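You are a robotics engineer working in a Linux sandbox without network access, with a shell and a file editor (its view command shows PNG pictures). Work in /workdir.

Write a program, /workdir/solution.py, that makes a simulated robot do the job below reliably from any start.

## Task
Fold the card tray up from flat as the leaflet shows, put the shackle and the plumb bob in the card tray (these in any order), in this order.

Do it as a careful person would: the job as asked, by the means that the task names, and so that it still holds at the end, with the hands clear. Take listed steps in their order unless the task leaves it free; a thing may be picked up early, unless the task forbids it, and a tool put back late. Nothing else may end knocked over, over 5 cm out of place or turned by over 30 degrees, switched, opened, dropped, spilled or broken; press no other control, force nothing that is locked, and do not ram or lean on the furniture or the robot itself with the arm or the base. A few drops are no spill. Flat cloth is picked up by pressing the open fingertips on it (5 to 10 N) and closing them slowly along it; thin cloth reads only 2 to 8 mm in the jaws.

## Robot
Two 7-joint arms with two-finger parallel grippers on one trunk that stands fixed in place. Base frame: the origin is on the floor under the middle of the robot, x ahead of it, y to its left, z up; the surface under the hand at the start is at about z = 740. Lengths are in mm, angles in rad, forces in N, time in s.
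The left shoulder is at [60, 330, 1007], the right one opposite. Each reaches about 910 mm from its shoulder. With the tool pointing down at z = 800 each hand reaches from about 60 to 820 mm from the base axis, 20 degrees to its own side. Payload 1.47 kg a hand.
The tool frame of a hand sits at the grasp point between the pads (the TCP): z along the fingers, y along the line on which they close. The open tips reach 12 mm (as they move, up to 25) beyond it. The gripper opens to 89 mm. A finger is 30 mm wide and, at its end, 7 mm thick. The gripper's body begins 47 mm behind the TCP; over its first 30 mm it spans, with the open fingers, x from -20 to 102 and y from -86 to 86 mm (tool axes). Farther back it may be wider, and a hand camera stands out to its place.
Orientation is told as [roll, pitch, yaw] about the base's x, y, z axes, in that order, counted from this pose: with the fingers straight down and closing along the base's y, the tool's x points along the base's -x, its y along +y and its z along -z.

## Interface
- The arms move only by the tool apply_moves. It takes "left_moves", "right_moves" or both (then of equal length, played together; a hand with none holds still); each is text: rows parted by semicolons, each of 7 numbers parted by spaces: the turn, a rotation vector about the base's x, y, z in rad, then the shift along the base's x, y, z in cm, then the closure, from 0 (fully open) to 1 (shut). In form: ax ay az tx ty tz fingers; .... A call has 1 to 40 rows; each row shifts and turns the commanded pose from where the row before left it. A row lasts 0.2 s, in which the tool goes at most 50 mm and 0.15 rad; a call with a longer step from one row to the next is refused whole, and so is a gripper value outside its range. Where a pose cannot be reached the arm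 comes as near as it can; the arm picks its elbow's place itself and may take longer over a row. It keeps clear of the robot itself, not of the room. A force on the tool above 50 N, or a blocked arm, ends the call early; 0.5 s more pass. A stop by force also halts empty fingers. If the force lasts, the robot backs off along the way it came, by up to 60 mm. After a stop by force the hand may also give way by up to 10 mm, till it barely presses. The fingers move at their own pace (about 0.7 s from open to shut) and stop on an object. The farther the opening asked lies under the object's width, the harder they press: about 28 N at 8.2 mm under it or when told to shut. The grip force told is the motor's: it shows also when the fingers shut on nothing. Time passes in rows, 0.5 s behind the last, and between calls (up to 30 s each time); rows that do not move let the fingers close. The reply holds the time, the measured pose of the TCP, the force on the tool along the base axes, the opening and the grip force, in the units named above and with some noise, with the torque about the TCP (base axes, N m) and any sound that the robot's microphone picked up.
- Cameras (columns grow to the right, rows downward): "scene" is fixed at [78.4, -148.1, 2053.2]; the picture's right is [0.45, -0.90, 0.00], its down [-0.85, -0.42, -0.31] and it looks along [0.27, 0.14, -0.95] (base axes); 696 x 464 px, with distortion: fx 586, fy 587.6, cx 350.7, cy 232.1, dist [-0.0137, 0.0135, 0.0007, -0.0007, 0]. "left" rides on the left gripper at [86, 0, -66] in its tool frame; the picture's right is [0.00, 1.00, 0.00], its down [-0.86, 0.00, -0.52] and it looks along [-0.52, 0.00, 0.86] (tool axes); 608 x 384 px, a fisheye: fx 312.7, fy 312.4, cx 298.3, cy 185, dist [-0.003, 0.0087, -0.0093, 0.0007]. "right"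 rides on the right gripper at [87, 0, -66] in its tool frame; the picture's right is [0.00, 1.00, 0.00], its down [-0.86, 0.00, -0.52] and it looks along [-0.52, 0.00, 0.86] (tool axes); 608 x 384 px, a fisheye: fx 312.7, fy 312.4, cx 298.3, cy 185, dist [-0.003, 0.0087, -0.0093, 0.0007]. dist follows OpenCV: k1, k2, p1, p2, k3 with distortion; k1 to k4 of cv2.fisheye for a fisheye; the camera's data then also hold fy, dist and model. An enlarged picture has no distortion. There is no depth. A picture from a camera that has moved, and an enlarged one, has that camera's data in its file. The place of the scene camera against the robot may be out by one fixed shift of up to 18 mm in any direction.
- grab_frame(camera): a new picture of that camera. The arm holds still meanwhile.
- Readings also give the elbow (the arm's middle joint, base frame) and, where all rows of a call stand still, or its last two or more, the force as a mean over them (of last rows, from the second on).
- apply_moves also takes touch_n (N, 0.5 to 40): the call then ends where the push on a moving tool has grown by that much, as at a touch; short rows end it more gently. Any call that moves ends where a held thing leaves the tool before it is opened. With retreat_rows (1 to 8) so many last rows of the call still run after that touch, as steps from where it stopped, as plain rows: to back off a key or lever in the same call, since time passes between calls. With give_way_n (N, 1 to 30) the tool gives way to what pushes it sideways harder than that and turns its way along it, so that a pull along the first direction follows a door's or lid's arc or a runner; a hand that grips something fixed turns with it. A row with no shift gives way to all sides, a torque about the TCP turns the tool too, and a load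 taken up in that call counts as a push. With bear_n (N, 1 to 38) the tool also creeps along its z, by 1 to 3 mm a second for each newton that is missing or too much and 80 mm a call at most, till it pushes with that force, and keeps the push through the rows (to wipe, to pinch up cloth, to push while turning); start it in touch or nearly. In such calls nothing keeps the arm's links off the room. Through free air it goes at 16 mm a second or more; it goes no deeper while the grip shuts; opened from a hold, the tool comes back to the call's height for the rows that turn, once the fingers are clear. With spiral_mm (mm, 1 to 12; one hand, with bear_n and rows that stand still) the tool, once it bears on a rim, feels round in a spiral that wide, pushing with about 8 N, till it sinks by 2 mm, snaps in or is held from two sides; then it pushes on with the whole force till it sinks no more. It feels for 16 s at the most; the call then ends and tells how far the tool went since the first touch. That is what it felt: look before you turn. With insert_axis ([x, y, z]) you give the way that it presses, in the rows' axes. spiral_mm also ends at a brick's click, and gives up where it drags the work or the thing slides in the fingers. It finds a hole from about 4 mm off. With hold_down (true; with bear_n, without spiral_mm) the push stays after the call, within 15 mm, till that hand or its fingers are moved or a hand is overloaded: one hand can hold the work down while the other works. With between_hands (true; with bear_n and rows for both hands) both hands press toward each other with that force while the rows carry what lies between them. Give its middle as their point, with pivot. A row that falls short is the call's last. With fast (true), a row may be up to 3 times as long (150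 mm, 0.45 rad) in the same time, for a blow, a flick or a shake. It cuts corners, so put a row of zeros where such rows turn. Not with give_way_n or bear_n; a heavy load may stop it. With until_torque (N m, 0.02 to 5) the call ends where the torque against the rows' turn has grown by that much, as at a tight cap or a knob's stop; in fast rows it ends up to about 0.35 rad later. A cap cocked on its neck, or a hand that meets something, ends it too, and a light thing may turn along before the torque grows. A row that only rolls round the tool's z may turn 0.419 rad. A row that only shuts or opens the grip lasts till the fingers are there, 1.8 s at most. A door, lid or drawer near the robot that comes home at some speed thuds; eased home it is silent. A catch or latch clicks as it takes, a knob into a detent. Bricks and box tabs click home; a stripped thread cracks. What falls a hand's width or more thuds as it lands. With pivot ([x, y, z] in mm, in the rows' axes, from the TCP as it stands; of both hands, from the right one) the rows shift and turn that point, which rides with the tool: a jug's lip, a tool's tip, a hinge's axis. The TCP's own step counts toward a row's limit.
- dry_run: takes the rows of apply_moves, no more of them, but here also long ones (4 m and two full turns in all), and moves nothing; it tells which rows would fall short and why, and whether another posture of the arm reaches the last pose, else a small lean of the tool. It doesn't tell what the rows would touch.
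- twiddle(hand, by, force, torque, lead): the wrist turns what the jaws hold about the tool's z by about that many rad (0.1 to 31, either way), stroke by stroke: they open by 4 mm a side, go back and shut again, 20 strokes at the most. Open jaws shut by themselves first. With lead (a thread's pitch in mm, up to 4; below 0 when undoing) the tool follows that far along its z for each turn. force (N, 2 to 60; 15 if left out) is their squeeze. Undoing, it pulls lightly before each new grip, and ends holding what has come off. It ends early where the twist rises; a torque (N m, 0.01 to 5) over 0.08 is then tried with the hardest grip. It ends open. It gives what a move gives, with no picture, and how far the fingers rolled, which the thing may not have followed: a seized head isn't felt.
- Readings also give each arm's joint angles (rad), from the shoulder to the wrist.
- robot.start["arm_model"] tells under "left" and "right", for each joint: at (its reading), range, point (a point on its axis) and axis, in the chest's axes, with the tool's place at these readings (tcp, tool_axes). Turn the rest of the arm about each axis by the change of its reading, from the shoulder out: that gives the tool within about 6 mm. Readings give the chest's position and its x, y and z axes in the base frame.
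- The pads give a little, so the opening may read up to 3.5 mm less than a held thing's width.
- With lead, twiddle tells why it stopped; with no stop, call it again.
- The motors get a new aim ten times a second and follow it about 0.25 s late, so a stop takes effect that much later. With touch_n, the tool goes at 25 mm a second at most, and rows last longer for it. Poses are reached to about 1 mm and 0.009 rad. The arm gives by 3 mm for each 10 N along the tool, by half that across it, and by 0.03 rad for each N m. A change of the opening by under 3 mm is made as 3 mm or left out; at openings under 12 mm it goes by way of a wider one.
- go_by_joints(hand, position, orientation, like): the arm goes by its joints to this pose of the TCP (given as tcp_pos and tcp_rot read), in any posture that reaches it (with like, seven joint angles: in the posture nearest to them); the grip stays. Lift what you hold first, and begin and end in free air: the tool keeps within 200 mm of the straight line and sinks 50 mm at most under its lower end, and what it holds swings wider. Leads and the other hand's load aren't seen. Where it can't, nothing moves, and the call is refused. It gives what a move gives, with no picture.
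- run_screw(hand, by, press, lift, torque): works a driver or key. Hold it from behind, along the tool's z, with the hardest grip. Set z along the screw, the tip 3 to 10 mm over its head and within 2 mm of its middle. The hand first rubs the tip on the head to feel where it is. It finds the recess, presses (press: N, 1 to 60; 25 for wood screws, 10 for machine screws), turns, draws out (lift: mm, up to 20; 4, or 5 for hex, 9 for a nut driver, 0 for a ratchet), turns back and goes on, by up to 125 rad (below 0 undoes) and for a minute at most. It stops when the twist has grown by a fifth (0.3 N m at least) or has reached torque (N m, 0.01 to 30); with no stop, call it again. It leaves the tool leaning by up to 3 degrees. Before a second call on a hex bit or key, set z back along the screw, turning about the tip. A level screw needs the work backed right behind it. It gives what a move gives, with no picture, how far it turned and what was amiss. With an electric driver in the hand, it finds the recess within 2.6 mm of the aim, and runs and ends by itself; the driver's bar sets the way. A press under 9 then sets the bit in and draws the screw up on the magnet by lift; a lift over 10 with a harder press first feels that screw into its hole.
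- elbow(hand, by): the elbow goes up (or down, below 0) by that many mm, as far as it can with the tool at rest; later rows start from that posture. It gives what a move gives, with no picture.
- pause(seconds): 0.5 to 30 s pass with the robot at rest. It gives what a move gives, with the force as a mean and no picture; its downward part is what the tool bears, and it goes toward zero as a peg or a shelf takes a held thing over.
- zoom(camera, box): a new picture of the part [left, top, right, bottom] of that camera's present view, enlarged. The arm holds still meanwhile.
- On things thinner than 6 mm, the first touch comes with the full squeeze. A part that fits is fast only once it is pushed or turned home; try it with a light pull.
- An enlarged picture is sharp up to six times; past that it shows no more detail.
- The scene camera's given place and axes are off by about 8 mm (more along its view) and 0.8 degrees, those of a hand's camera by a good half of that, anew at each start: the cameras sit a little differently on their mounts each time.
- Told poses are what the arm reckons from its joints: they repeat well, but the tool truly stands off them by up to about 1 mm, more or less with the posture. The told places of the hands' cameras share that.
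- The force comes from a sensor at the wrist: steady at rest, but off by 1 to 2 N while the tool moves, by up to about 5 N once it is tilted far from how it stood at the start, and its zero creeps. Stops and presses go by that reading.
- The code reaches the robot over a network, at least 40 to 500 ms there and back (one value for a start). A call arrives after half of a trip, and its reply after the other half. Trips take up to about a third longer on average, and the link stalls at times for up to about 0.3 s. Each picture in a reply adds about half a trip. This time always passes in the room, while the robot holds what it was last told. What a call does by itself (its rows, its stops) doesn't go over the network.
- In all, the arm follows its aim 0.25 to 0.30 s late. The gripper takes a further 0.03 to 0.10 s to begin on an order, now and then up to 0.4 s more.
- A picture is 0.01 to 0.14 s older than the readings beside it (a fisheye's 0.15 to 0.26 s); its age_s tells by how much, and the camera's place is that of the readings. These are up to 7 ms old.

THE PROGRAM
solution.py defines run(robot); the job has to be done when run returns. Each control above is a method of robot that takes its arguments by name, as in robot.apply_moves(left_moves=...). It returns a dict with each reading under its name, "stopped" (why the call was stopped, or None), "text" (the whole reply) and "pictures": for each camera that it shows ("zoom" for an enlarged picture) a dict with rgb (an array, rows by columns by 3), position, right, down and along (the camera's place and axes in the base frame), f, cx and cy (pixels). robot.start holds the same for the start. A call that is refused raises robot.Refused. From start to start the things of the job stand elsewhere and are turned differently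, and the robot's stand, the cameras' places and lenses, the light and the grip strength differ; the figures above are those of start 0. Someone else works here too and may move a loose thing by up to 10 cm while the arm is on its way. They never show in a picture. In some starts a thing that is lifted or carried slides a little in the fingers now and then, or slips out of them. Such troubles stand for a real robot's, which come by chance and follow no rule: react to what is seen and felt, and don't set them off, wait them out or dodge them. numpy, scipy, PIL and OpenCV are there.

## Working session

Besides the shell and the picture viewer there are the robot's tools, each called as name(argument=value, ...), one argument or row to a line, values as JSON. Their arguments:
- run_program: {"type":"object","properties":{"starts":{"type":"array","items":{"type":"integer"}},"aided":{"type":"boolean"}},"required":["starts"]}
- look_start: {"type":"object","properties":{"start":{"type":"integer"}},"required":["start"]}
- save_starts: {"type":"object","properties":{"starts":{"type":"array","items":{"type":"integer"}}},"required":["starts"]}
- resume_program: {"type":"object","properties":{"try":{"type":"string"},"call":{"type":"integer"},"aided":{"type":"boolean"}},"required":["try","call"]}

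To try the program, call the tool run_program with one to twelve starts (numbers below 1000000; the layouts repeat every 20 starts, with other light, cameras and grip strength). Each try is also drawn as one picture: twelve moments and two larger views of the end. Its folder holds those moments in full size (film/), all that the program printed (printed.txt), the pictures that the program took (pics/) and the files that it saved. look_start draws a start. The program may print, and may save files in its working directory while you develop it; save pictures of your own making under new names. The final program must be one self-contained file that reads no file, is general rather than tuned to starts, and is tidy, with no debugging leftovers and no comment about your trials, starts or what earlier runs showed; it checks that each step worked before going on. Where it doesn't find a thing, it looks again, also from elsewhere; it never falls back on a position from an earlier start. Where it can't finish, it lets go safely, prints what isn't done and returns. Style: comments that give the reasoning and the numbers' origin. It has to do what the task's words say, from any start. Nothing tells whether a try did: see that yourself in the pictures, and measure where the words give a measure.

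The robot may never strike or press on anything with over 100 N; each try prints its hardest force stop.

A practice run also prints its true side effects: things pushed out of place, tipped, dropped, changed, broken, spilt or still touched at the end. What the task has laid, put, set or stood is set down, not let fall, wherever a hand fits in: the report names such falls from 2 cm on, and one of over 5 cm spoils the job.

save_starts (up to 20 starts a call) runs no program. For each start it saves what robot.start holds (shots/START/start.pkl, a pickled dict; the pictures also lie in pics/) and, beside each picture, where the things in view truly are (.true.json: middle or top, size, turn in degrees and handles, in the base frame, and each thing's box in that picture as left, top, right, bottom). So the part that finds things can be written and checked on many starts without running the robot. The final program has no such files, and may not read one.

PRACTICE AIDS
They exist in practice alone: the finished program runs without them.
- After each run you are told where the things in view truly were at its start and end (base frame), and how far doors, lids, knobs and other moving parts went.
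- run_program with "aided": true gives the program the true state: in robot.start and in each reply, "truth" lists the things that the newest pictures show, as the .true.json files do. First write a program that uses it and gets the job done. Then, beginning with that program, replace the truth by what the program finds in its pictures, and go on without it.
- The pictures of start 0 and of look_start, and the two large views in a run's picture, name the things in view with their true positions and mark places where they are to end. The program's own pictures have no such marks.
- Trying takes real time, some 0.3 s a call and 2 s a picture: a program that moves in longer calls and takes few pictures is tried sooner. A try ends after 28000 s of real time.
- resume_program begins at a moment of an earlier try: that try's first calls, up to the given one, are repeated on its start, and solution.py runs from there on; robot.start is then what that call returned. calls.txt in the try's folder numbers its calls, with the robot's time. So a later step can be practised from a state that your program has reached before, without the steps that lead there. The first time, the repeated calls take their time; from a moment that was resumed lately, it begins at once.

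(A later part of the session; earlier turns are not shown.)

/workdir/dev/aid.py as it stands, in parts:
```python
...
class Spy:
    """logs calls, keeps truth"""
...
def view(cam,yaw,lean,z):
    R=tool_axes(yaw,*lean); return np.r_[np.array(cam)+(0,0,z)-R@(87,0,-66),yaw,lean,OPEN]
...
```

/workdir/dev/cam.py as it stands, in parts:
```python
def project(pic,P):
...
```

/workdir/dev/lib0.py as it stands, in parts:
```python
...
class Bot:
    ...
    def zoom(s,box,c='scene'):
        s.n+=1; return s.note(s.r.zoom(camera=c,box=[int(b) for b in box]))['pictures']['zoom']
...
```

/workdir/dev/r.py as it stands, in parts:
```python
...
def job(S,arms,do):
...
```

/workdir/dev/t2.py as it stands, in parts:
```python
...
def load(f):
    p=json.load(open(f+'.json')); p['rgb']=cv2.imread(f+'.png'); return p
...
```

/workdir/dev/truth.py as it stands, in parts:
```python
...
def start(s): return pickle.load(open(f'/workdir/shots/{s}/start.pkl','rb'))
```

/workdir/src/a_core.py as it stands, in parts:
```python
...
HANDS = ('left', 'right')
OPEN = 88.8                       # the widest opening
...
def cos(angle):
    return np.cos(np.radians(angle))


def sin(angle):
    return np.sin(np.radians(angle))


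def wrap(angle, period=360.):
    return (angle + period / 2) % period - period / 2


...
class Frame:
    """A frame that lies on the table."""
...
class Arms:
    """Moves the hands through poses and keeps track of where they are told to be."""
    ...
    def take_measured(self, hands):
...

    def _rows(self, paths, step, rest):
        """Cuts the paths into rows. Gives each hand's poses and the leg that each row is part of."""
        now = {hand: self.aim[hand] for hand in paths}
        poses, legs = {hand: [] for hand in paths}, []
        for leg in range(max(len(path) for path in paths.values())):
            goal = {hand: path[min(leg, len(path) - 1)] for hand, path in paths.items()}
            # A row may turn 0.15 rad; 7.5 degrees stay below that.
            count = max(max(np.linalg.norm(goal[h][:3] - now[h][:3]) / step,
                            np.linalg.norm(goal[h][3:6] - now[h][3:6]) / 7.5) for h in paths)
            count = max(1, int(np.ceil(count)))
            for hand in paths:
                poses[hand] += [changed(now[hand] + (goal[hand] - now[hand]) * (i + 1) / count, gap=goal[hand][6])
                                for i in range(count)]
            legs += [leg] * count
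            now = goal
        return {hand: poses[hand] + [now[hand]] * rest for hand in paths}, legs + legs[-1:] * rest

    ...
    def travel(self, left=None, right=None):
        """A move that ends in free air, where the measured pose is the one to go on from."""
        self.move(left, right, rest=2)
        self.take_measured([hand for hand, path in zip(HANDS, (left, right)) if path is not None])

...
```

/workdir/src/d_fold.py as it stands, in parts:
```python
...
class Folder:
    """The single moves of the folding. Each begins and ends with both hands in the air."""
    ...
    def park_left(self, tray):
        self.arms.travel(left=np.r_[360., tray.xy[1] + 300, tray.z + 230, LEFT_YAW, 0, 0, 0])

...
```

```bash
cd /workdir; ls runs/ | tail -5; cd runs/031_start12; cat printed.txt | tail -20; awk '/^=== (20[4-9]|14[0-2]|13[5-9]) /{p=1} /^=== (143|210) /{p=0} p' log.txt | grep -v -e joint -e elbow -e chest | cut -c1-260
```

```text
027_start4
028_start4
029_start10
030_start12
031_start12
13 seen @402,146/41 W-0,-0 J6>0.9 J4<2.5
goal [385. 195.   8.] 10.0 9.0 leaflet [568.6 218.9]
24 drag @382,192/16 W0,0 J6>0.7 J4<2.8
35 drag @382,194/12 W0,0 J6>0.7 J4<2.8
51 near @380,192/13 W1,23 J6>0.5 J4<2.5
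65 far @381,193/12 W21,29 J6>0.4 J4<2.5
80 farup @382,194/12 W96,29 R:-44,0;0,0,-0 L:-44,0;0,0,-0 J6>0.4 J4<2.5
95 nearup @384,195/12 W96,96 R:-44,-44;0,0,-0 L:-44,-44;0,0,-0 J6>0.4 J4<2.6
112 ears @387,196/13 W88,88 R:88,92;0,0,-0 L:-44,-44;0,0,-0 J6>0.3 J4<2.8
134 flap @387,196/13 W88,88 R:88,92;47,17,23 L:-44,-44;0,0,-0 J6>0.5 J4<2.8
141 ridge 12N @388,197/13 W88,88 R:88,92;51,35,23 L:-44,-44;0,0,-0 J6>0.6 J4<2.8
152 roll 2 gap 9.5 @390,196/13 W88,88 R:90,90;90,81,100 L:-44,-44;1,0,-0 J6>0.6 J4<2.8
164 end @404,201/4 W88,88 R:-44,-44;1,0,-0 L:90,90;89,81,98 J6>0.7 J4<2.8
181 ears @404,201/4 W88,88 R:87,88;1,0,-0 L:90,90;89,81,98 J6>0.2 J4<2.7
203 flap @405,201/4 W88,89 R:87,88;47,21,20 L:90,90;89,81,98 J6>0.4 J4<2.7
209 FAILED stopped in row 18 (left hand): the force on the tool passed its limit at 55 N (the readings are from after the stop); the commanded pose is now the measured one @406,226/5 W88,89 R:88,88;71,22,20 L:90,90;89,81,98 J6>0.4 J4<2.7
=== 135 apply_moves
t: 354.3
left_tcp_pos: [376.9, 237.6, 833.1]
left_tcp_rot: [0.0, -0.211, -1.337]
left_force: [-0.6, -0.3, 0.1]
left_mean force: [-0.31, -0.25, -0.4]
left_ft_torque: [0.04, -0.1, 0.01]
left_finger_gap: 0.0
left_grip_force: 22.3
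right_tcp_pos: [419.8, 96.2, 934.3]
right_tcp_rot: [-0.003, -0.003, -3.138]
right_force: [0.2, 0.1, -0.1]
right_mean force: [0.11, 0.0, -0.05]
right_ft_torque: [-0.02, 0.01, 0.01]
right_finger_gap: 88.9
right_grip_force: 0.1
=== 136 apply_moves
t: 356.1
left_tcp_pos: [376.7, 237.9, 774.4]
left_tcp_rot: [0.0, -0.211, -1.337]
left_force: [-0.6, -0.2, -0.2]
left_ft_torque: [0.01, -0.1, 0.01]
left_finger_gap: 0.0
left_grip_force: 22.1
right_tcp_pos: [419.8, 96.2, 934.3]
right_tcp_rot: [-0.003, -0.003, -3.138]
right_force: [0.1, 0.0, 0.0]
right_ft_torque: [0.01, 0.0, 0.01]
right_finger_gap: 88.9
right_grip_force: 0.0
=== 137 apply_moves
t: 357.6
left_tcp_pos: [377.7, 238.1, 769.3]
left_tcp_rot: [0.0, -0.201, -1.337]
left_force: [-10.7, 0.1, 27.8]
left_mean force: [-7.22, 0.14, 18.13]
left_still pressing with: 25
left_ft_torque: [0.3, 0.24, 0.06]
left_finger_gap: 0.0
left_grip_force: 21.8
right_tcp_pos: [419.5, 96.0, 934.5]
right_tcp_rot: [-0.003, -0.003, -3.138]
right_force: [0.0, 0.1, -0.2]
right_mean force: [0.06, 0.04, -0.09]
right_ft_torque: [0.0, 0.0, 0.01]
right_finger_gap: 88.9
right_grip_force: 0.1
=== 138 apply_moves
t: 359.7
left_tcp_pos: [377.8, 238.1, 769.3]
left_tcp_rot: [0.0, -0.201, -1.335]
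left_force: [-10.1, 0.2, 26.0]
left_mean force: [-10.16, 0.26, 25.84]
left_still pressing with: 25
left_ft_torque: [0.29, 0.21, 0.07]
left_finger_gap: 0.0
left_grip_force: 22.2
right_tcp_pos: [427.0, 24.5, 869.9]
right_tcp_rot: [-0.415, 0.002, -2.913]
right_force: [0.1, -0.1, 0.2]
right_mean force: [0.08, -0.12, -0.04]
right_ft_torque: [-0.01, 0.02, 0.01]
right_finger_gap: 0.0
right_grip_force: 22.9
=== 139 apply_moves
t: 361.3
left_tcp_pos: [377.8, 238.1, 769.3]
left_tcp_rot: [0.0, -0.202, -1.335]
left_force: [-9.7, 0.3, 26.4]
left_still pressing with: 25
left_ft_torque: [0.3, 0.22, 0.07]
left_finger_gap: 0.0
left_grip_force: 21.8
right_tcp_pos: [425.8, 33.9, 799.1]
right_tcp_rot: [-0.422, -0.005, -2.911]
right_force: [0.1, -0.1, 0.3]
right_ft_torque: [0.0, 0.01, 0.01]
right_finger_gap: 0.0
right_grip_force: 22.6
=== 140 apply_moves
t: 367.0
left_tcp_pos: [378.4, 238.4, 769.4]
left_tcp_rot: [0.002, -0.201, -1.333]
left_force: [-8.7, 0.8, 24.5]
left_mean force: [-8.79, 0.8, 24.64]
left_still pressing with: 25
left_ft_torque: [0.29, 0.17, 0.11]
left_finger_gap: 0.0
left_grip_force: 21.8
right_tcp_pos: [409.3, 112.1, 816.1]
right_tcp_rot: [-0.071, 0.001, -2.913]
right_force: [-1.8, -7.7, 11.8]
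right_mean force: [-1.72, -7.88, 12.08]
right_ft_torque: [-0.1, 0.11, 0.02]
right_finger_gap: 0.0
right_grip_force: 22.3
=== 141 apply_moves
t: 370.4
left_tcp_pos: [378.4, 238.4, 769.4]
left_tcp_rot: [0.003, -0.203, -1.337]
left_force: [-7.7, -0.1, 23.5]
left_still pressing with: 25
left_ft_torque: [0.26, 0.13, 0.1]
left_finger_gap: 0.0
left_grip_force: 21.7
right_tcp_pos: [426.1, 33.3, 833.1]
right_tcp_rot: [-0.494, 0.0, -2.91]
right_force: [0.3, 0.0, -0.2]
right_ft_torque: [0.01, 0.05, 0.01]
right_finger_gap: 0.0
right_grip_force: 22.2
=== 142 apply_moves
t: 371.9
left_tcp_pos: [378.4, 238.4, 769.4]
left_tcp_rot: [0.003, -0.203, -1.337]
left_force: [-7.9, -0.2, 24.4]
left_mean force: [-7.73, -0.31, 24.02]
left_still pressing with: 25
left_ft_torque: [0.24, 0.1, 0.08]
left_finger_gap: 0.0
left_grip_force: 21.8
right_tcp_pos: [429.9, 15.7, 827.8]
right_tcp_rot: [-0.525, 0.003, -2.908]
right_force: [0.0, -0.1, 0.0]
right_mean force: [0.2, -0.36, -0.02]
right_ft_torque: [0.02, 0.01, 0.01]
right_finger_gap: 39.9
right_grip_force: 0.1
=== 204 apply_moves
t: 520.9
left_tcp_pos: [402.0, 243.5, 834.2]
left_tcp_rot: [0.0, -0.209, -1.505]
left_force: [-0.8, 0.0, -0.3]
left_mean force: [-0.34, 0.01, -0.51]
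left_ft_torque: [-0.01, -0.11, 0.02]
left_finger_gap: 0.0
left_grip_force: 21.6
right_tcp_pos: [436.7, 101.9, 934.5]
right_tcp_rot: [0.002, -0.005, -3.138]
right_force: [0.1, -0.2, -0.1]
right_mean force: [0.09, -0.17, -0.12]
right_ft_torque: [0.03, 0.02, 0.0]
right_finger_gap: 88.5
right_grip_force: 0.1
=== 205 apply_moves
t: 522.8
left_tcp_pos: [401.9, 244.3, 773.6]
left_tcp_rot: [0.0, -0.211, -1.496]
left_force: [-0.8, 0.3, -0.1]
left_ft_torque: [-0.05, -0.12, 0.01]
left_finger_gap: 0.0
left_grip_force: 21.8
right_tcp_pos: [436.7, 101.9, 934.5]
right_tcp_rot: [0.002, -0.005, -3.138]
right_force: [0.0, -0.1, -0.2]
right_ft_torque: [0.02, 0.0, 0.0]
right_finger_gap: 88.5
right_grip_force: 0.0
=== 206 apply_moves
t: 524.4
left_tcp_pos: [402.3, 244.4, 769.1]
left_tcp_rot: [-0.002, -0.201, -1.494]
left_force: [-10.9, -0.9, 28.1]
left_mean force: [-7.47, -0.37, 18.27]
left_still pressing with: 25
left_ft_torque: [0.24, 0.2, 0.09]
left_finger_gap: 0.0
left_grip_force: 21.8
right_tcp_pos: [436.2, 101.4, 934.6]
right_tcp_rot: [0.002, -0.004, -3.138]
right_force: [0.2, -0.2, -0.1]
right_mean force: [0.11, -0.17, -0.05]
right_ft_torque: [0.02, 0.04, 0.0]
right_finger_gap: 88.5
right_grip_force: 0.0
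=== 207 apply_moves
t: 526.5
left_tcp_pos: [402.4, 244.4, 769.1]
left_tcp_rot: [-0.002, -0.202, -1.494]
left_force: [-10.1, -0.6, 26.0]
left_mean force: [-10.01, -0.6, 25.28]
left_still pressing with: 25
left_ft_torque: [0.24, 0.2, 0.08]
left_finger_gap: 0.0
left_grip_force: 22.1
right_tcp_pos: [416.8, 24.3, 869.1]
right_tcp_rot: [-0.421, 0.003, -3.077]
right_force: [0.1, -0.1, -0.1]
right_mean force: [0.13, -0.36, -0.14]
right_ft_torque: [0.0, 0.02, 0.01]
right_finger_gap: 0.0
right_grip_force: 22.5
=== 208 apply_moves
t: 528.0
left_tcp_pos: [402.5, 244.4, 769.2]
left_tcp_rot: [-0.002, -0.202, -1.494]
left_force: [-9.2, -1.0, 23.3]
left_still pressing with: 25
left_ft_torque: [0.2, 0.15, 0.11]
left_finger_gap: 0.0
left_grip_force: 22.3
right_tcp_pos: [416.3, 35.1, 800.5]
right_tcp_rot: [-0.419, 0.0, -3.073]
right_force: [0.2, -0.3, 0.3]
right_ft_torque: [0.03, 0.03, 0.02]
right_finger_gap: 0.0
right_grip_force: 22.8
=== 209 apply_moves
t: 532.4
left_tcp_pos: [403.5, 245.9, 770.1]
left_tcp_rot: [0.0, -0.199, -1.491]
left_force: [-0.7, 1.3, 2.2]
left_ft_torque: [0.05, -0.1, 0.02]
left_finger_gap: 0.0
left_grip_force: 21.9
right_tcp_pos: [411.8, 108.5, 818.1]
right_tcp_rot: [-0.267, -0.002, -3.066]
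right_force: [-0.3, 0.0, -0.1]
right_ft_torque: [-0.02, -0.05, -0.02]
right_finger_gap: 0.0
right_grip_force: 22.4
stops so far: 1, the hardest at 55 N
stopped in row 18 (left hand): the force on the tool passed its limit at 55 N (the readings are from after the stop); the commanded pose is now the measured one
```

```bash
cd /workdir; cat > dev/sheet.py <<'E'
import sys,pickle,numpy as np,cv2
out,cols,scale=sys.argv[1],int(sys.argv[2]),float(sys.argv[3]); ims=[]
for f in sys.argv[4:]:
    im=pickle.load(open(f,'rb'))['pic']['rgb'][:,:,::-1].copy(); im=cv2.resize(im,None,fx=scale,fy=scale,interpolation=cv2.INTER_AREA if scale<1 else cv2.INTER_CUBIC)
    cv2.putText(im,f.split('/')[-2][-7:]+f[-8:-4],(4,14),0,.45,(0,0,255),1); ims.append(im)
while len(ims)%cols: ims.append(ims[0]*0)
cv2.imwrite('v/%s.png'%out,np.vstack([np.hstack(ims[i:i+cols]) for i in range(0,len(ims),cols)]))
E
R=runs/031_start12; python3 dev/sheet.py s 2 1 $R/pic_{003,049,095,110,134,162}.pkl; cat dev/cam.py
```

```text
def project(pic,P):
    P=np.asarray(P,float); d=P-np.asarray(pic['position'],float)
    x,y,z=d@np.asarray(pic['right']),d@np.asarray(pic['down']),d@np.asarray(pic['along'])
    k=pic.get('dist'); 
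    if pic.get('model')=='fisheye':
        r=np.hypot(x,y)+1e-9; t=np.arctan2(r,z); t2=t*t
        s=t*(1+t2*(k[0]+t2*(k[1]+t2*(k[2]+t2*k[3]))))/r; a,b=x*s,y*s; ok=t<1.25
    else:
        ok=z>1; z=np.maximum(z,1); a,b=x/z,y/z; r2=a*a+b*b; ok=ok&(r2<1.5)
        if k is not None:
            s=1+r2*(k[0]+r2*(k[1]+r2*k[4])); a,b=a*s+2*k[2]*a*b+k[3]*(r2+2*a*a),b*s+k[2]*(r2+2*b*b)+2*k[3]*a*b
    uv=np.stack([pic['f']*a+pic['cx'],pic.get('fy',pic['f'])*b+pic['cy']],-1)
    uv[~ok]=-1e4
    return uv
def ortho(pic,x0,x1,y0,y1,z,res):
    xs=np.arange(x1,x0,-res); ys=np.arange(y1,y0,-res)
    X,Y=np.meshgrid(xs,ys,indexing='ij')
    uv=project(pic,np.stack([X,Y,np.full_like(X,z,dtype=float)],-1)).astype(np.float32)
    return cv2.remap(pic['rgb'],uv[...,0],uv[...,1],cv2.INTER_LINEAR)
```

View /workdir/v/s.png

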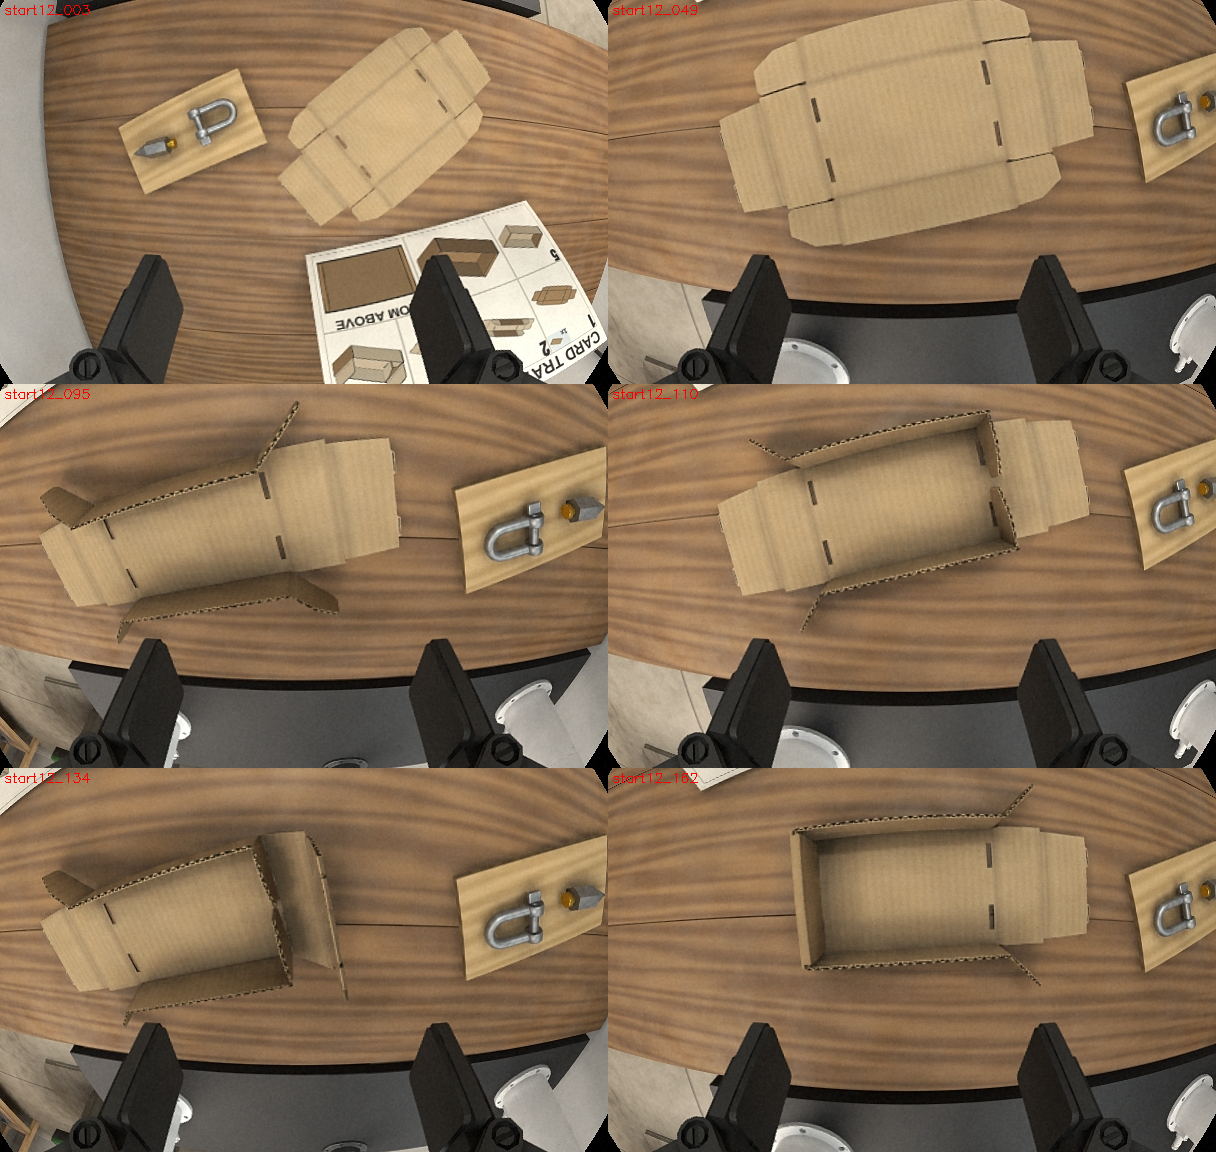

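```bash
cd /workdir; cat > dev/q.py <<'E'
def run(robot):
    S=Spy(robot); arms=Arms(S); do=Folder(arms)
    try:
        do.park_left(Frame(400,200,0,740))
        for cam,yaw,lean in(((400,0,450),0,(19,0)),((450,0,430),0,(0,0)),((450,0,430),-180,(-10,0))):
            arms.travel(right=view(cam,yaw,lean,740)); S.grab_frame(camera='right')
        for n in('shackle','plumb bob'):
            c=S.T[n]['centre']; print(S.T[n])
            arms.travel(right=view((*c[:2],260),-90,(0,-25),740)); r=S.grab_frame(camera='right'); S.zoom(camera='right',box=[238,105,358,200])
            for a in (0,90):
                yaw=wrap(S.T[n]['yaw']+a+90,180)-90
                arms.travel(right=np.r_[c[:2],c[2]+80,yaw,0,0,OPEN]); S.grab_frame(camera='right')
    except Failed as e: print('FAILED',e)
E
./mk src/a_core.py src/c_plan.py src/d_fold.py dev/aid.py dev/q.py
```

```text
(no output)
```

run_program(
  starts=[3],
  aided=true,
)

```text
start 3: the program ran to its end; ended at 12 s after 2 calls; force stops 0; side effects: none; picture: runs/032_start3/film.png
truly, at the start (base frame, mm): card tray middle [572.0, 41.0, 741.0], turned -110.0 degrees; shackle middle [611.0, -278.0, 759.0], turned 88.0 degrees; card tray inside top [576.0, 39.0, 743.0], turned -110.0 degrees; plumb bob middle [721.0, -282.0, 761.0], turned 168.0 degrees; card tray left front ear middle [534.0, 170.0, 741.0], turned to -0.0 degrees (shut 90.0, open 0.0); goods board middle [666.0, -280.0, 744.0], turned 88.0 degrees; card tray front wall middle [496.0, 68.0, 741.0], turned to -0.0 degrees (shut 90.0, open 0.0); card tray left outer wall middle [609.0, 147.0, 741.0], turned to 0.0 degrees (shut 90.0, open 0.0); card tray right inner wall middle [516.0, -116.0, 741.0], turned to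 -0.0 degrees (shut 90.0, open 0.0); card tray left wall top middle [619.0, 173.0, 741.0], turned to -0.0 degrees (shut 90.0, open 0.0); card tray right front ear middle [461.0, -36.0, 741.0], turned to -0.0 degrees (shut 90.0, open 0.0); card tray left inner wall middle [628.0, 198.0, 741.0], turned to -0.0 degrees (shut 90.0, open 0.0); card tray right wall top middle [525.0, -91.0, 741.0], turned to -0.0 degrees (shut 90.0, open 0.0); card tray right outer wall middle [534.0, -65.0, 741.0], turned to 0.0 degrees (shut 90.0, open 0.0); card tray right back ear middle [610.0, -89.0, 741.0], turned to -0.0 degrees (shut 90.0, open 0.0); card tray left back ear middle [683.0, 117.0, 741.0], turned to 0.0 degrees (shut 90.0, open 0.0)
truly, at the end (base frame, mm): card tray middle [572.0, 41.0, 741.0], turned -110.0 degrees; shackle middle [611.0, -278.0, 759.0], turned 88.0 degrees; card tray inside top [576.0, 39.0, 743.0], turned -110.0 degrees; plumb bob middle [721.0, -282.0, 761.0], turned 168.0 degrees; card tray right front ear middle [461.0, -36.0, 741.0], turned to -0.0 degrees (shut 90.0, open 0.0); card tray right outer wall middle [534.0, -65.0, 741.0], turned to 0.0 degrees (shut 90.0, open 0.0); card tray right wall top middle [525.0, -91.0, 741.0], turned to -0.0 degrees (shut 90.0, open 0.0); card tray right inner wall middle [516.0, -116.0, 741.0], turned to -0.0 degrees (shut 90.0, open 0.0); card tray front wall middle [496.0, 68.0, 741.0], turned to -0.0 degrees (shut 90.0, open 0.0); card tray right back ear middle [610.0, -89.0, 741.0], turned to -0.0 degrees (shut 90.0, open 0.0); card tray back wall middle [648.0, 14.0, 741.0], turned to -0.0 degrees (shut 90.0, open 0.0); card tray left front ear middle [534.0, 170.0, 741.0], turned to -0.0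 degrees (shut 90.0, open 0.0); card tray left outer wall middle [609.0, 147.0, 741.0], turned to 0.0 degrees (shut 90.0, open 0.0); card tray left wall top middle [619.0, 173.0, 741.0], turned to -0.0 degrees (shut 90.0, open 0.0); card tray left back ear middle [683.0, 117.0, 741.0], turned to 0.0 degrees (shut 90.0, open 0.0)
truly, parts that move: card tray left front ear turns from 90 (shut) to 0 (open) degrees: -0 at the start, -0 to -0 on the way, -0 at the end; card tray front wall turns from 90 (shut) to 0 (open) degrees: -0 at the start, -0 to -0 on the way, -0 at the end; card tray left outer wall turns from 90 (shut) to 0 (open) degrees: 0 at the start, 0 to 0 on the way, 0 at the end; card tray right inner wall turns from 90 (shut) to 0 (open) degrees: -0 at the start, -0 to -0 on the way, -0 at the end; card tray left wall top turns from 90 (shut) to 0 (open) degrees: -0 at the start, -0 to -0 on the way, -0 at the end; card tray right front ear turns from 90 (shut) to 0 (open) degrees: -0 at the start, -0 to -0 on the way, -0 at the end; card tray left inner wall turns from 90 (shut) to 0 (open) degrees: -0 at the start, -0 to -0 on the way, -0 at the end; card tray right wall top turns from 90 (shut) to 0 (open) degrees: -0 at the start, -0 to -0 on the way, -0 at the end
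FAILED right hand out of reach, approached as far as the arm can: row 9 (row 9: joint 7 at its end (1 is at the shoulder); short by 3.0 mm and 0.0 rad)
```

```bash
cd /workdir; python3 - <<'E'
import pickle,re,numpy as np
s=pickle.load(open('shots/0/start.pkl','rb')); 
for h in('left','right'):
    m=s['arm_model'][h]; j=m['joints'] if isinstance(m,dict) and 'joints' in m else m
    print(h,[q['range'] for q in j] if isinstance(j,list) else m.keys())
for run,ns in(('031_start12',(2,4,6,8,10,12,155,156,157,158,159,160)),('032_start3',(1,2))):
  t=open('runs/%s/log.txt'%run).read().split('=== ')
  for b in t:
    if b and int(b.split()[0]) in ns:
        g=lambda k:re.search(k+r': (.*)',b).group(1)
        print(run,b.split()[0],g('right_tcp_pos'),g('right_tcp_rot'),g('right_joint angles'))
for k in range(20):
    s=pickle.load(open('shots/%d/start.pkl'%k,'rb')); print(k,s['right_tcp_pos'],s['right_joint angles'][6],s['left_tcp_pos'],s['chest position'],end=' | ' if k%2==0 else '\n')
E
```

```text
left dict_keys(['at', 'range', 'point', 'axis', 'slides', 'tcp', 'tool_axes'])
right dict_keys(['at', 'range', 'point', 'axis', 'slides', 'tcp', 'tool_axes'])
031_start12 2 [460.8, 0.4, 1119.3] [-0.004, 0.332, 0.0] [0.782, 0.515, -0.337, 0.901, 0.342, 2.035, -2.571]
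031_start12 4 [560.6, 39.8, 1066.6] [0.003, 0.086, 0.002] [0.74, 0.759, -0.326, 0.665, 0.274, 1.812, -2.597]
031_start12 6 [462.9, 145.5, 989.4] [0.0, 0.335, -0.002] [0.819, 0.97, -0.183, 0.508, 0.387, 1.915, -2.36]
031_start12 8 [401.5, 85.9, 989.3] [0.0, 0.33, -1.569] [1.297, 0.052, -0.497, 2.002, 0.33, 0.878, -0.953]
031_start12 10 [341.8, 145.6, 949.2] [0.0, 0.332, 3.14] [1.679, 0.227, -0.583, 1.918, -0.22, 0.897, 1.244]
031_start12 12 [434.7, 46.0, 933.7] [-0.004, 0.0, -3.14] [1.321, 0.271, -0.59, 1.85, 0.175, 1.068, 0.661]
031_start12 155 [408.7, 113.1, 779.5] [-0.001, 0.008, -2.913] [1.19, 0.581, -0.316, 1.848, 0.248, 0.744, 0.513]
031_start12 156 [407.0, 112.5, 786.2] [0.004, 0.002, -2.911] [1.194, 0.567, -0.319, 1.845, 0.239, 0.768, 0.518]
031_start12 157 [399.0, 285.7, 785.9] [-0.004, 0.002, 0.067] [0.941, 1.098, 0.269, 0.895, -0.258, 1.182, -2.04]
031_start12 158 [399.5, 286.1, 779.4] [0.003, 0.005, 0.068] [0.935, 1.105, 0.272, 0.904, -0.258, 1.162, -2.044]
031_start12 159 [399.4, 286.0, 779.4] [0.002, 0.005, 0.068] [0.935, 1.103, 0.272, 0.904, -0.258, 1.162, -2.044]
031_start12 160 [399.4, 285.9, 890.0] [-0.002, -0.002, 0.068] [0.96, 1.031, 0.284, 0.714, -0.25, 1.421, -2.061]
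032_start3 1 [492.6, -351.3, 1021.9] [0.0, -0.004, 0.0] [-1.438, -0.499, 1.159, 2.028, 0.468, 1.351, 2.704]
032_start3 2 [464.2, -38.6, 1090.1] [-0.004, 0.295, 0.0] [-1.96, -1.274, 0.915, 1.126, 1.518, 2.576, 3.061]
0 [403.4, -228.3, 1071.6] -2.831 [480.2, 183.7, 992.0] [0.0, 0.2, 1007.0] | 1 [443.2, -131.8, 1012.8] -2.604 [426.7, 179.7, 1019.5] [-0.1, -0.0, 1007.2]
2 [439.1, -304.0, 1002.0] 2.721 [434.6, 158.3, 1068.5] [0.0, 0.1, 1006.9] | 3 [492.6, -351.4, 1021.9] 2.704 [435.9, 155.2, 1060.5] [0.1, 0.0, 1006.9]
4 [467.1, -244.3, 983.3] -2.859 [405.2, 224.5, 1063.0] [0.1, 0.0, 1006.8] | 5 [441.8, -137.7, 988.7] -2.613 [470.8, 217.9, 988.5] [0.2, -0.1, 1007.0]
6 [401.1, -355.9, 1083.3] 2.613 [462.5, 16.0, 1017.5] [-0.0, 0.2, 1007.1] | 7 [543.3, -318.1, 1000.1] -2.721 [432.9, 163.4, 1000.6] [-0.0, 0.1, 1007.0]
8 [434.2, -159.2, 1049.5] -2.623 [427.0, 179.2, 1030.2] [0.0, 0.0, 1007.0] | 9 [413.7, -207.5, 1053.9] -2.765 [414.6, 205.9, 1059.8] [0.1, 0.0, 1007.2]
10 [441.6, -139.0, 997.7] -2.564 [411.0, 212.8, 1028.5] [-0.0, 0.0, 1006.9] | 11 [488.3, -66.6, 1034.5] -2.571 [406.1, 222.4, 1052.6] [0.3, 0.1, 1006.9]
12 [433.2, -163.4, 1007.8] -2.632 [439.5, 267.1, 1034.0] [-0.0, -0.1, 1007.1] | 13 [439.6, -144.9, 1018.3] -2.594 [401.2, 230.5, 1052.8] [0.1, -0.1, 1006.9]
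14 [426.5, -179.1, 1037.6] -2.695 [436.7, 154.4, 988.8] [0.1, -0.1, 1007.0] | 15 [485.6, -222.6, 981.7] -2.829 [438.5, 149.2, 994.4] [-0.2, 0.1, 1007.0]
16 [524.1, -86.4, 1017.7] -2.602 [418.2, 198.3, 1024.6] [0.0, 0.1, 1006.8] | 17 [400.5, -232.3, 1046.8] -2.519 [445.9, 125.7, 1037.7] [0.2, -0.1, 1007.0]
18 [378.1, -101.4, 1077.8] -2.461 [410.5, 213.3, 1059.6] [0.1, -0.0, 1007.1] | 19 [434.5, -159.3, 1016.6] -2.613 [433.2, 163.4, 1015.3] [-0.0, 0.0, 1007.2]
```

```bash
cd /workdir; python3 - <<'E'
import pickle,re,numpy as np
np.set_printoptions(precision=2,suppress=True,linewidth=200)
s=pickle.load(open('shots/0/start.pkl','rb')); 
for h in('left','right'): print(h,s['arm_model'][h]['range'])
for k in range(20):
    s=pickle.load(open('shots/%d/start.pkl'%k,'rb')); print(k,np.array(s['left_joint angles']),np.array(s['right_joint angles']),np.array(s['right_elbow']).round())
t=open('runs/031_start12/log.txt').read().split('=== ')
for b in t:
    if b and int(b.split()[0]) in (1,21,48,161):
        g=lambda k:re.search(k+r': (.*)',b).group(1)
        for h in('left','right'): print(b.split()[0],h,g(h+'_tcp_pos'),g(h+'_tcp_rot'),g(h+'_joint angles'),g(h+'_elbow'))
E
```

```text
left [[-3.05433, 3.05433], [-2.02458, 2.05949], [-3.05433, 3.05433], [-0.05236, 3.15905], [-3.05433, 3.05433], [-1.65806, 3.10669], [-3.05433, 3.05433]]
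right [[-3.05433, 3.05433], [-2.02458, 2.05949], [-3.05433, 3.05433], [-0.05236, 3.15905], [-3.05433, 3.05433], [-1.65806, 3.10669], [-3.05433, 3.05433]]
0 [ 0.68 -0.1  -0.34  2.08 -0.04  1.16 -2.78] [ 0.35 -0.41 -0.05  2.14 -0.02  1.41 -2.83] [  -4. -356. 1296.]
1 [ 1.02 -0.33 -0.55  2.17 -0.18  1.26 -2.6 ] [ 0.94 -0.17 -0.43  2.07 -0.07  1.22 -2.6 ] [  76. -345. 1304.]
2 [ 0.7  -0.23 -0.23  1.99 -0.05  1.38 -2.66] [-1.15 -0.67  0.97  2.23  0.55  1.36  2.72] [  35. -168. 1255.]
3 [ 0.7  -0.23 -0.24  2.   -0.05  1.36 -2.66] [-1.44 -0.5   1.16  2.03  0.47  1.35  2.7 ] [  92. -203. 1274.]
4 [ 0.81 -0.45 -0.41  2.15 -0.18  1.4  -2.67] [ 0.65 -0.21 -0.41  2.2  -0.09  1.14 -2.86] [  62. -355. 1304.]
5 [ 0.67 -0.17 -0.38  2.15 -0.07  1.15 -2.82] [ 0.92 -0.17 -0.42  2.14 -0.07  1.15 -2.61] [  76. -344. 1304.]
6 [ 0.43  0.11  0.24  1.76 -0.03  1.27 -2.46] [-1.13 -0.69  0.72  2.12  0.43  1.58  2.61] [  24. -173. 1258.]
7 [ 0.94 -0.26 -0.47  2.18 -0.12  1.19 -2.62] [ 1.77 -0.51 -1.5   1.89 -0.52  1.32 -2.72] [ 139. -456. 1265.]
8 [ 1.09 -0.34 -0.6   2.14 -0.2   1.29 -2.57] [ 0.9  -0.26 -0.42  2.05 -0.1   1.33 -2.62] [  60. -365. 1303.]
9 [ 1.28 -0.52 -0.74  2.11 -0.34  1.43 -2.48] [ 0.49 -0.36 -0.13  2.15 -0.04  1.35 -2.77] [  15. -361. 1300.]
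10 [ 1.02 -0.45 -0.58  2.22 -0.25  1.31 -2.59] [ 1.17 -0.21 -0.66  2.13 -0.14  1.19 -2.56] [  82. -361. 1302.]
11 [ 1.45 -0.69 -0.84  2.15 -0.49  1.5  -2.36] [ 0.23  0.09  0.34  1.75 -0.03  1.31 -2.57] [ 128. -296. 1295.]
12 [ 0.35 -0.32 -0.15  2.17 -0.05  1.29 -2.93] [ 0.87 -0.25 -0.41  2.16 -0.1   1.21 -2.63] [  59. -363. 1303.]
13 [ 0.75 -0.46 -0.38  2.2  -0.17  1.38 -2.69] [ 1.01 -0.21 -0.51  2.09 -0.11  1.24 -2.59] [  72. -359. 1303.]
14 [ 0.89 -0.21 -0.42  2.19 -0.09  1.15 -2.63] [ 0.64 -0.29 -0.22  2.13 -0.07  1.29 -2.69] [  40. -359. 1302.]
15 [ 1.25 -0.26 -0.74  2.15 -0.19  1.18 -2.54] [ 0.86 -0.13 -0.58  2.12 -0.08  1.13 -2.83] [  85. -346. 1303.]
16 [ 1.47 -0.58 -0.89  2.18 -0.45  1.38 -2.38] [ 0.07  0.17  0.45  1.7  -0.08  1.28 -2.6 ] [ 155. -300. 1287.]
17 [ 0.71 -0.15 -0.21  2.   -0.03  1.29 -2.63] [ 1.15 -0.58 -0.67  2.21 -0.35  1.42 -2.52] [  39. -459. 1274.]
18 [ 0.79 -0.41 -0.38  2.14 -0.15  1.38 -2.68] [ 0.87 -0.3  -0.2   2.03 -0.06  1.41 -2.46] [  43. -366. 1302.]
19 [ 1.1  -0.29 -0.61  2.14 -0.17  1.24 -2.57] [ 0.94 -0.25 -0.47  2.13 -0.12  1.24 -2.61] [  63. -366. 1302.]
1 left [361.6, 448.3, 971.1] [0.0, -0.003, -1.571] [-0.661, -0.522, 0.251, 2.499, 0.138, 1.157, 1.07] [-12.0, 256.9, 1285.9]
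1 right [433.2, -163.4, 1007.8] [0.0, 0.0, 0.0] [0.867, -0.25, -0.407, 2.162, -0.105, 1.211, -2.632] [59.0, -363.2, 1302.8]
21 left [360.2, 446.1, 970.2] [0.0, 0.0, -1.571] [-0.745, -0.543, 0.328, 2.506, 0.183, 1.162, 1.035] [-9.1, 243.8, 1283.1]
21 right [324.7, 195.6, 950.0] [-0.009, 0.332, 3.14] [1.66, 0.358, -0.525, 1.745, -0.155, 0.951, 1.258] [73.0, -183.0, 1266.1]
48 left [360.7, 494.8, 970.4] [0.0, -0.004, -1.572] [-0.843, -0.456, 0.302, 2.447, 0.147, 1.138, 0.935] [16.0, 256.8, 1292.1]
48 right [321.4, 194.2, 949.0] [-0.002, 0.323, 3.142] [1.614, 0.346, -0.468, 1.747, -0.175, 0.965, 1.272] [77.1, -186.0, 1267.2]
161 left [360.6, 495.8, 970.3] [-0.002, -0.003, -1.566] [-0.86, -0.454, 0.314, 2.445, 0.152, 1.138, 0.935] [18.0, 256.1, 1292.2]
161 right [344.8, 201.1, 950.2] [0.002, 0.335, -3.14] [1.457, 0.38, -0.328, 1.677, -0.227, 0.977, 1.272] [94.1, -177.8, 1261.1]
```

```bash
cd /workdir; python3 - <<'E'
import re
s=open('src/a_core.py').read()
s=s.replace('''    def _rows(self, paths, step, rest):''','''    def settle_posture(self):
        """An arm may begin with its elbow swung round and its wrist wound to the other end. From
        these postures (elbow up, wrist in mid range) rows alone reach every pose of the job."""
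        for hand, position, like in (('left', [360., 420., 1050.], [-0.4, -0.5, 0.1, 2.3, 0.1, 1.3, 1.2]),
                                     ('right', [380., -220., 1080.], [0.4, -0.4, -0.1, 2.1, 0., 1.4, -1.2])):
            self.reading = self.robot.go_by_joints(hand=hand, position=position, orientation=[0., 0., -np.pi / 2], like=like)
        self.aim['left'][3] = 270.
        self.take_measured(HANDS)

    def _rows(self, paths, step, rest):''')
open('src/a_core.py','w').write(s)
E
cat > dev/q.py <<'E'
def run(robot):
    S=Spy(robot); arms=Arms(S); do=Folder(arms)
    try:
        arms.settle_posture()
        do.park_left(Frame(400,200,0,740))
        for cam,yaw,lean in(((420,-220,450),-90,(0,-19)),((420,110,450),-90,(0,-19))):
            arms.travel(right=view(cam,yaw,lean,740)); S.grab_frame(camera='right')
        c=S.T['card tray']['centre']
        for yaw in(-30,-105,-180,-255):
            arms.travel(right=np.r_[c[:2],740+280,yaw,0,0,OPEN]); S.grab_frame(camera='right')
        for n in('shackle','plumb bob'):
            c=S.T[n]['centre']; print(S.T[n])
            arms.travel(right=view((*c[:2],260),-90,(0,-25),740)); r=S.grab_frame(camera='right'); S.zoom(camera='right',box=[238,105,358,200])
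            for a in (0,90):
                yaw=wrap(S.T[n]['yaw']+a+150,180)-150
                arms.travel(right=np.r_[c[:2],c[2]+80,yaw,0,0,OPEN]); S.grab_frame(camera='right')
    except Failed as e: print('FAILED',e)
E
./mk src/a_core.py src/c_plan.py src/d_fold.py dev/aid.py dev/q.py
```

```text
(no output)
```

run_program(
  starts=[3],
  aided=true,
)

```text
start 3: the program ran to its end; ended at 61 s after 29 calls; force stops 0; side effects: none; picture: runs/033_start3/film.png
truly, at the start (base frame, mm): card tray middle [572.0, 41.0, 741.0], turned -110.0 degrees; shackle middle [611.0, -278.0, 759.0], turned 88.0 degrees; card tray inside top [576.0, 39.0, 743.0], turned -110.0 degrees; plumb bob middle [721.0, -282.0, 761.0], turned 168.0 degrees; card tray left front ear middle [534.0, 170.0, 741.0], turned to -0.0 degrees (shut 90.0, open 0.0); goods board middle [666.0, -280.0, 744.0], turned 88.0 degrees; card tray front wall middle [496.0, 68.0, 741.0], turned to -0.0 degrees (shut 90.0, open 0.0); card tray left outer wall middle [609.0, 147.0, 741.0], turned to 0.0 degrees (shut 90.0, open 0.0); card tray right inner wall middle [516.0, -116.0, 741.0], turned to -0.0 degrees (shut 90.0, open 0.0); card tray left wall top middle [619.0, 173.0, 741.0], turned to -0.0 degrees (shut 90.0, open 0.0); card tray right front ear middle [461.0, -36.0, 741.0], turned to -0.0 degrees (shut 90.0, open 0.0); card tray left inner wall middle [628.0, 198.0, 741.0], turned to -0.0 degrees (shut 90.0, open 0.0); card tray right wall top middle [525.0, -91.0, 741.0], turned to -0.0 degrees (shut 90.0, open 0.0); card tray right outer wall middle [534.0, -65.0, 741.0], turned to 0.0 degrees (shut 90.0, open 0.0); card tray right back ear middle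 [610.0, -89.0, 741.0], turned to -0.0 degrees (shut 90.0, open 0.0); card tray left back ear middle [683.0, 117.0, 741.0], turned to 0.0 degrees (shut 90.0, open 0.0)
truly, at the end (base frame, mm): card tray middle [572.0, 41.0, 741.0], turned -110.0 degrees; shackle middle [611.0, -278.0, 759.0], turned 88.0 degrees; card tray inside top [576.0, 39.0, 743.0], turned -110.0 degrees; plumb bob middle [721.0, -282.0, 761.0], turned 168.0 degrees; goods board middle [666.0, -280.0, 744.0], turned 88.0 degrees; card tray right back ear middle [610.0, -89.0, 741.0], turned to -0.0 degrees (shut 90.0, open 0.0); card tray right inner wall middle [516.0, -116.0, 741.0], turned to -0.0 degrees (shut 90.0, open 0.0); card tray right wall top middle [525.0, -91.0, 741.0], turned to -0.0 degrees (shut 90.0, open 0.0); card tray right outer wall middle [534.0, -65.0, 741.0], turned to 0.0 degrees (shut 90.0, open 0.0); card tray back wall middle [648.0, 14.0, 741.0], turned to -0.0 degrees (shut 90.0, open 0.0); card tray right front ear middle [461.0, -36.0, 741.0], turned to -0.0 degrees (shut 90.0, open 0.0); card tray left back ear middle [683.0, 117.0, 741.0], turned to 0.0 degrees (shut 90.0, open 0.0); card tray front wall middle [496.0, 68.0, 741.0], turned to -0.0 degrees (shut 90.0, open 0.0); leaflet middle [803.0, 147.0, 873.0], turned -79.0 degrees; card tray left front ear middle [534.0, 170.0, 741.0], turned to -0.0 degrees (shut 90.0, open 0.0)
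truly, parts that move: card tray left front ear turns from 90 (shut) to 0 (open) degrees: -0 at the start, -0 to -0 on the way, -0 at the end; card tray front wall turns from 90 (shut) to 0 (open) degrees: -0 at the start, -0 to -0 on the way, -0 at the end; card tray left outer wall turns from 90 (shut) to 0 (open) degrees: 0 at the start, 0 to 0 on the way, 0 at the end; card tray right inner wall turns from 90 (shut) to 0 (open) degrees: -0 at the start, -0 to -0 on the way, -0 at the end; card tray left wall top turns from 90 (shut) to 0 (open) degrees: -0 at the start, -0 to -0 on the way, -0 at the end; card tray right front ear turns from 90 (shut) to 0 (open) degrees: -0 at the start, -0 to -0 on the way, -0 at the end; card tray left inner wall turns from 90 (shut) to 0 (open) degrees: -0 at the start, -0 to -0 on the way, -0 at the end; card tray right wall top turns from 90 (shut) to 0 (open) degrees: -0 at the start, -0 to -0 on the way, -0 at the end
{'name': 'shackle', 'centre': [611.0, -278.0, 759.0], 'size': [59.0, 74.0, 25.0], 'yaw': 88.0, 'tilt': 1, 'foot_top_z': [745.0, 772.0]}
{'name': 'plumb bob', 'centre': [721.0, -282.0, 761.0], 'size': [76.0, 28.0, 24.0], 'yaw': 168.0, 'tilt': 0, 'foot_top_z': [749.0, 773.0]}
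```

```bash
cd /workdir; R=runs/033_start3; ls $R/*.pkl | tr '\n' ' '; python3 dev/sheet.py s 3 0.8 $R/pic_*.pkl; grep -E '^===|right_joint' $R/log.txt | paste - - | cut -c1-110 | grep -v grab | head -20
```

```text
runs/033_start3/pic_005.pkl runs/033_start3/pic_007.pkl runs/033_start3/pic_009.pkl runs/033_start3/pic_011.pkl runs/033_start3/pic_013.pkl runs/033_start3/pic_015.pkl runs/033_start3/pic_017.pkl runs/033_start3/pic_018.pkl runs/033_start3/pic_020.pkl runs/033_start3/pic_022.pkl runs/033_start3/pic_024.pkl runs/033_start3/pic_025.pkl runs/033_start3/pic_027.pkl runs/033_start3/pic_029.pkl === 0 start	right_joint angles: [-1.438, -0.501, 1.159, 2.028, 0.468, 1.353, 2.704]
=== 1 go_by_joints	right_joint angles: [-1.438, -0.499, 1.159, 2.028, 0.468, 1.351, 2.704]
=== 2 go_by_joints	right_joint angles: [0.401, -0.478, -0.052, 2.171, -0.024, 1.445, -1.216]
=== 3 apply_moves	right_joint angles: [0.401, -0.478, -0.052, 2.171, -0.024, 1.445, -1.216]
=== 4 apply_moves	right_joint angles: [0.375, -0.428, -0.353, 2.084, 0.187, 1.447, -1.541]
=== 8 apply_moves	right_joint angles: [0.55, 0.602, 0.126, 1.058, -0.066, 1.487, -1.962]
=== 12 apply_moves	right_joint angles: [0.794, 0.628, -0.288, 1.033, 0.173, 1.51, 0.546]
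=== 16 apply_moves	right_joint angles: [0.101, 0.398, -0.305, 1.756, 0.606, 1.168, -2.051]
=== 19 apply_moves	right_joint angles: [0.429, 0.449, -0.37, 1.864, 0.201, 0.86, -1.569]
=== 23 apply_moves	right_joint angles: [-0.023, 0.806, -0.222, 1.1, 0.6, 1.377, -1.908]
=== 26 apply_moves	right_joint angles: [0.459, 0.904, -0.635, 1.215, 0.531, 1.189, 0.024]Traceback (most recent call last):
  File "/workdir/dev/sheet.py", line 7, in <module>
    cv2.imwrite('v/%s.png'%out,np.vstack([np.hstack(ims[i:i+cols]) for i in range(0,len(ims),cols)]))
                                          ~~~~~~~~~^^^^^^^^^^^^^^^
    return _nx.concatenate(arrs, 1, dtype=dtype, casting=casting)
           ~~~~~~~~~~~~~~~^^^^^^^^^^^^^^^^^^^^^^^^^^^^^^^^^^^^^^^
ValueError: all the input array dimensions except for the concatenation axis must match exactly, but along dimension 0, the array at index 0 has size 307 and the array at index 1 has size 486
```

View /workdir/v/s.png

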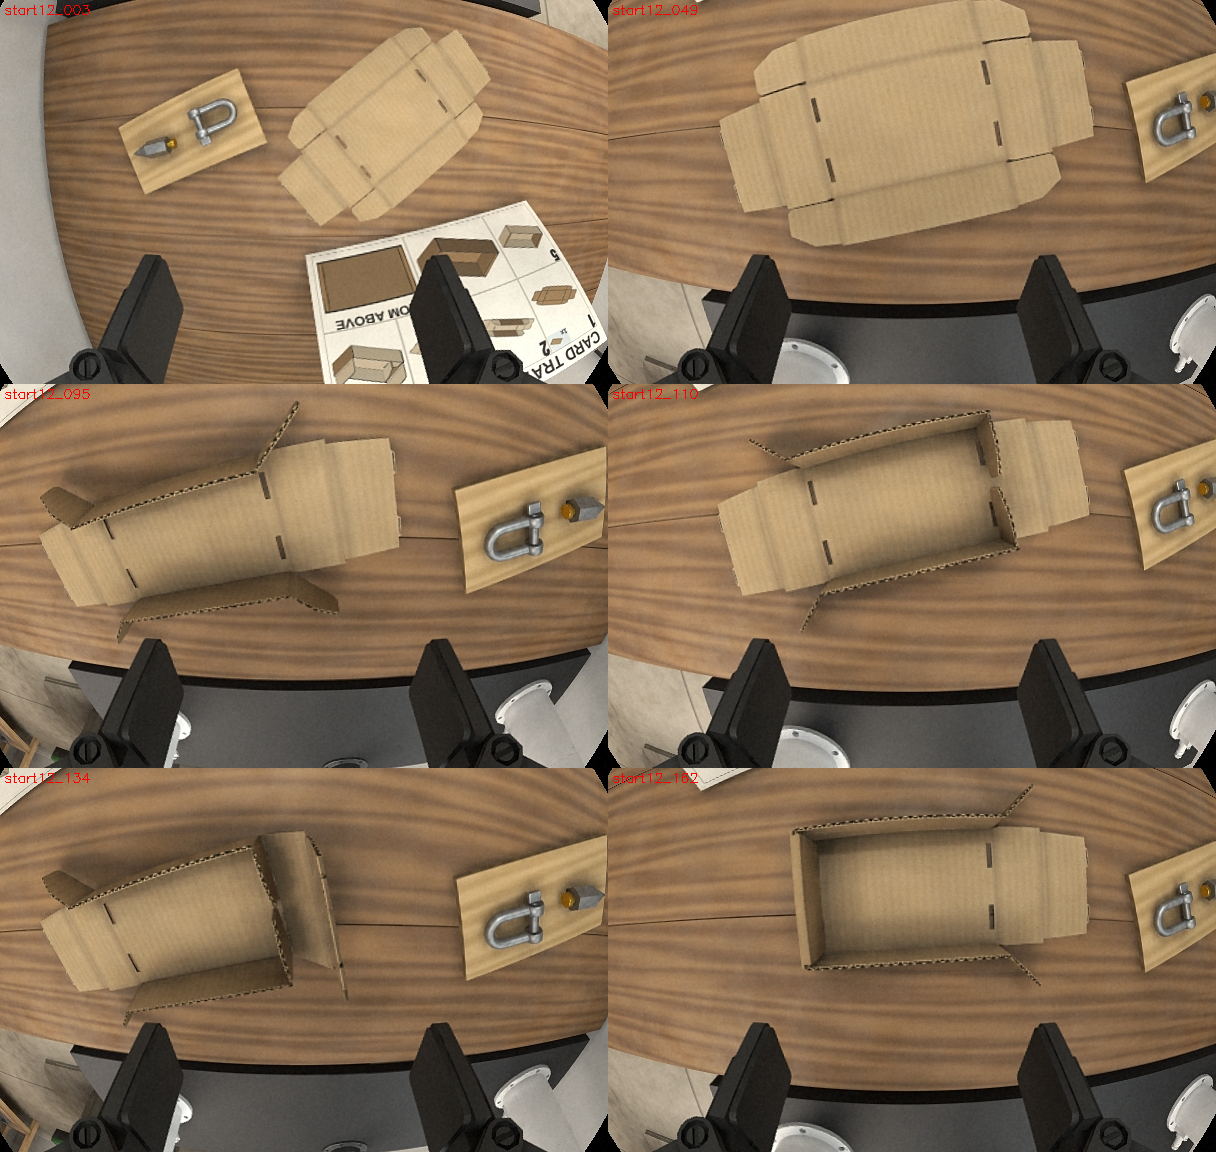

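```bash
cd /workdir; R=runs/033_start3; sed -i 's/im=cv2.resize(im,None,fx=scale,fy=scale,/im=cv2.resize(im,(int(608*scale),int(384*scale)),/' dev/sheet.py; python3 dev/sheet.py s 3 0.75 $R/pic_{005,007,009,011,013,015,020,022,027}.pkl
python3 - <<'E'
import pickle,numpy as np,cv2
exec(open('dev/cam.py').read())
out=[]
for n,name in((18,'shackle'),(25,'plumb bob')):
    d=pickle.load(open('runs/033_start3/pic_%03d.pkl'%n,'rb')); t=[t for t in d['truth'] if t['name']==name][0]; p=d['pic']
    a=np.radians(t['yaw']); u,v=np.meshgrid(np.arange(-50,50,.2),np.arange(50,-50,-.2))
    P=np.stack([t['centre'][0]+u*np.cos(a)-v*np.sin(a),t['centre'][1]+u*np.sin(a)+v*np.cos(a),0*u+760],-1)
    uv=project(p,P).astype(np.float32); im=cv2.remap(p['rgb'],uv[...,0],uv[...,1],1)[:,:,::-1].copy()
    for k in range(0,500,50):
        for j in range(0,500,50): cv2.circle(im,(k,j),1,(0,0,255),-1)
    cv2.circle(im,(250,250),3,(255,0,0),-1); out.append(im)
cv2.imwrite('v/o.png',np.hstack(out))
E
```

```text
(no output)
```

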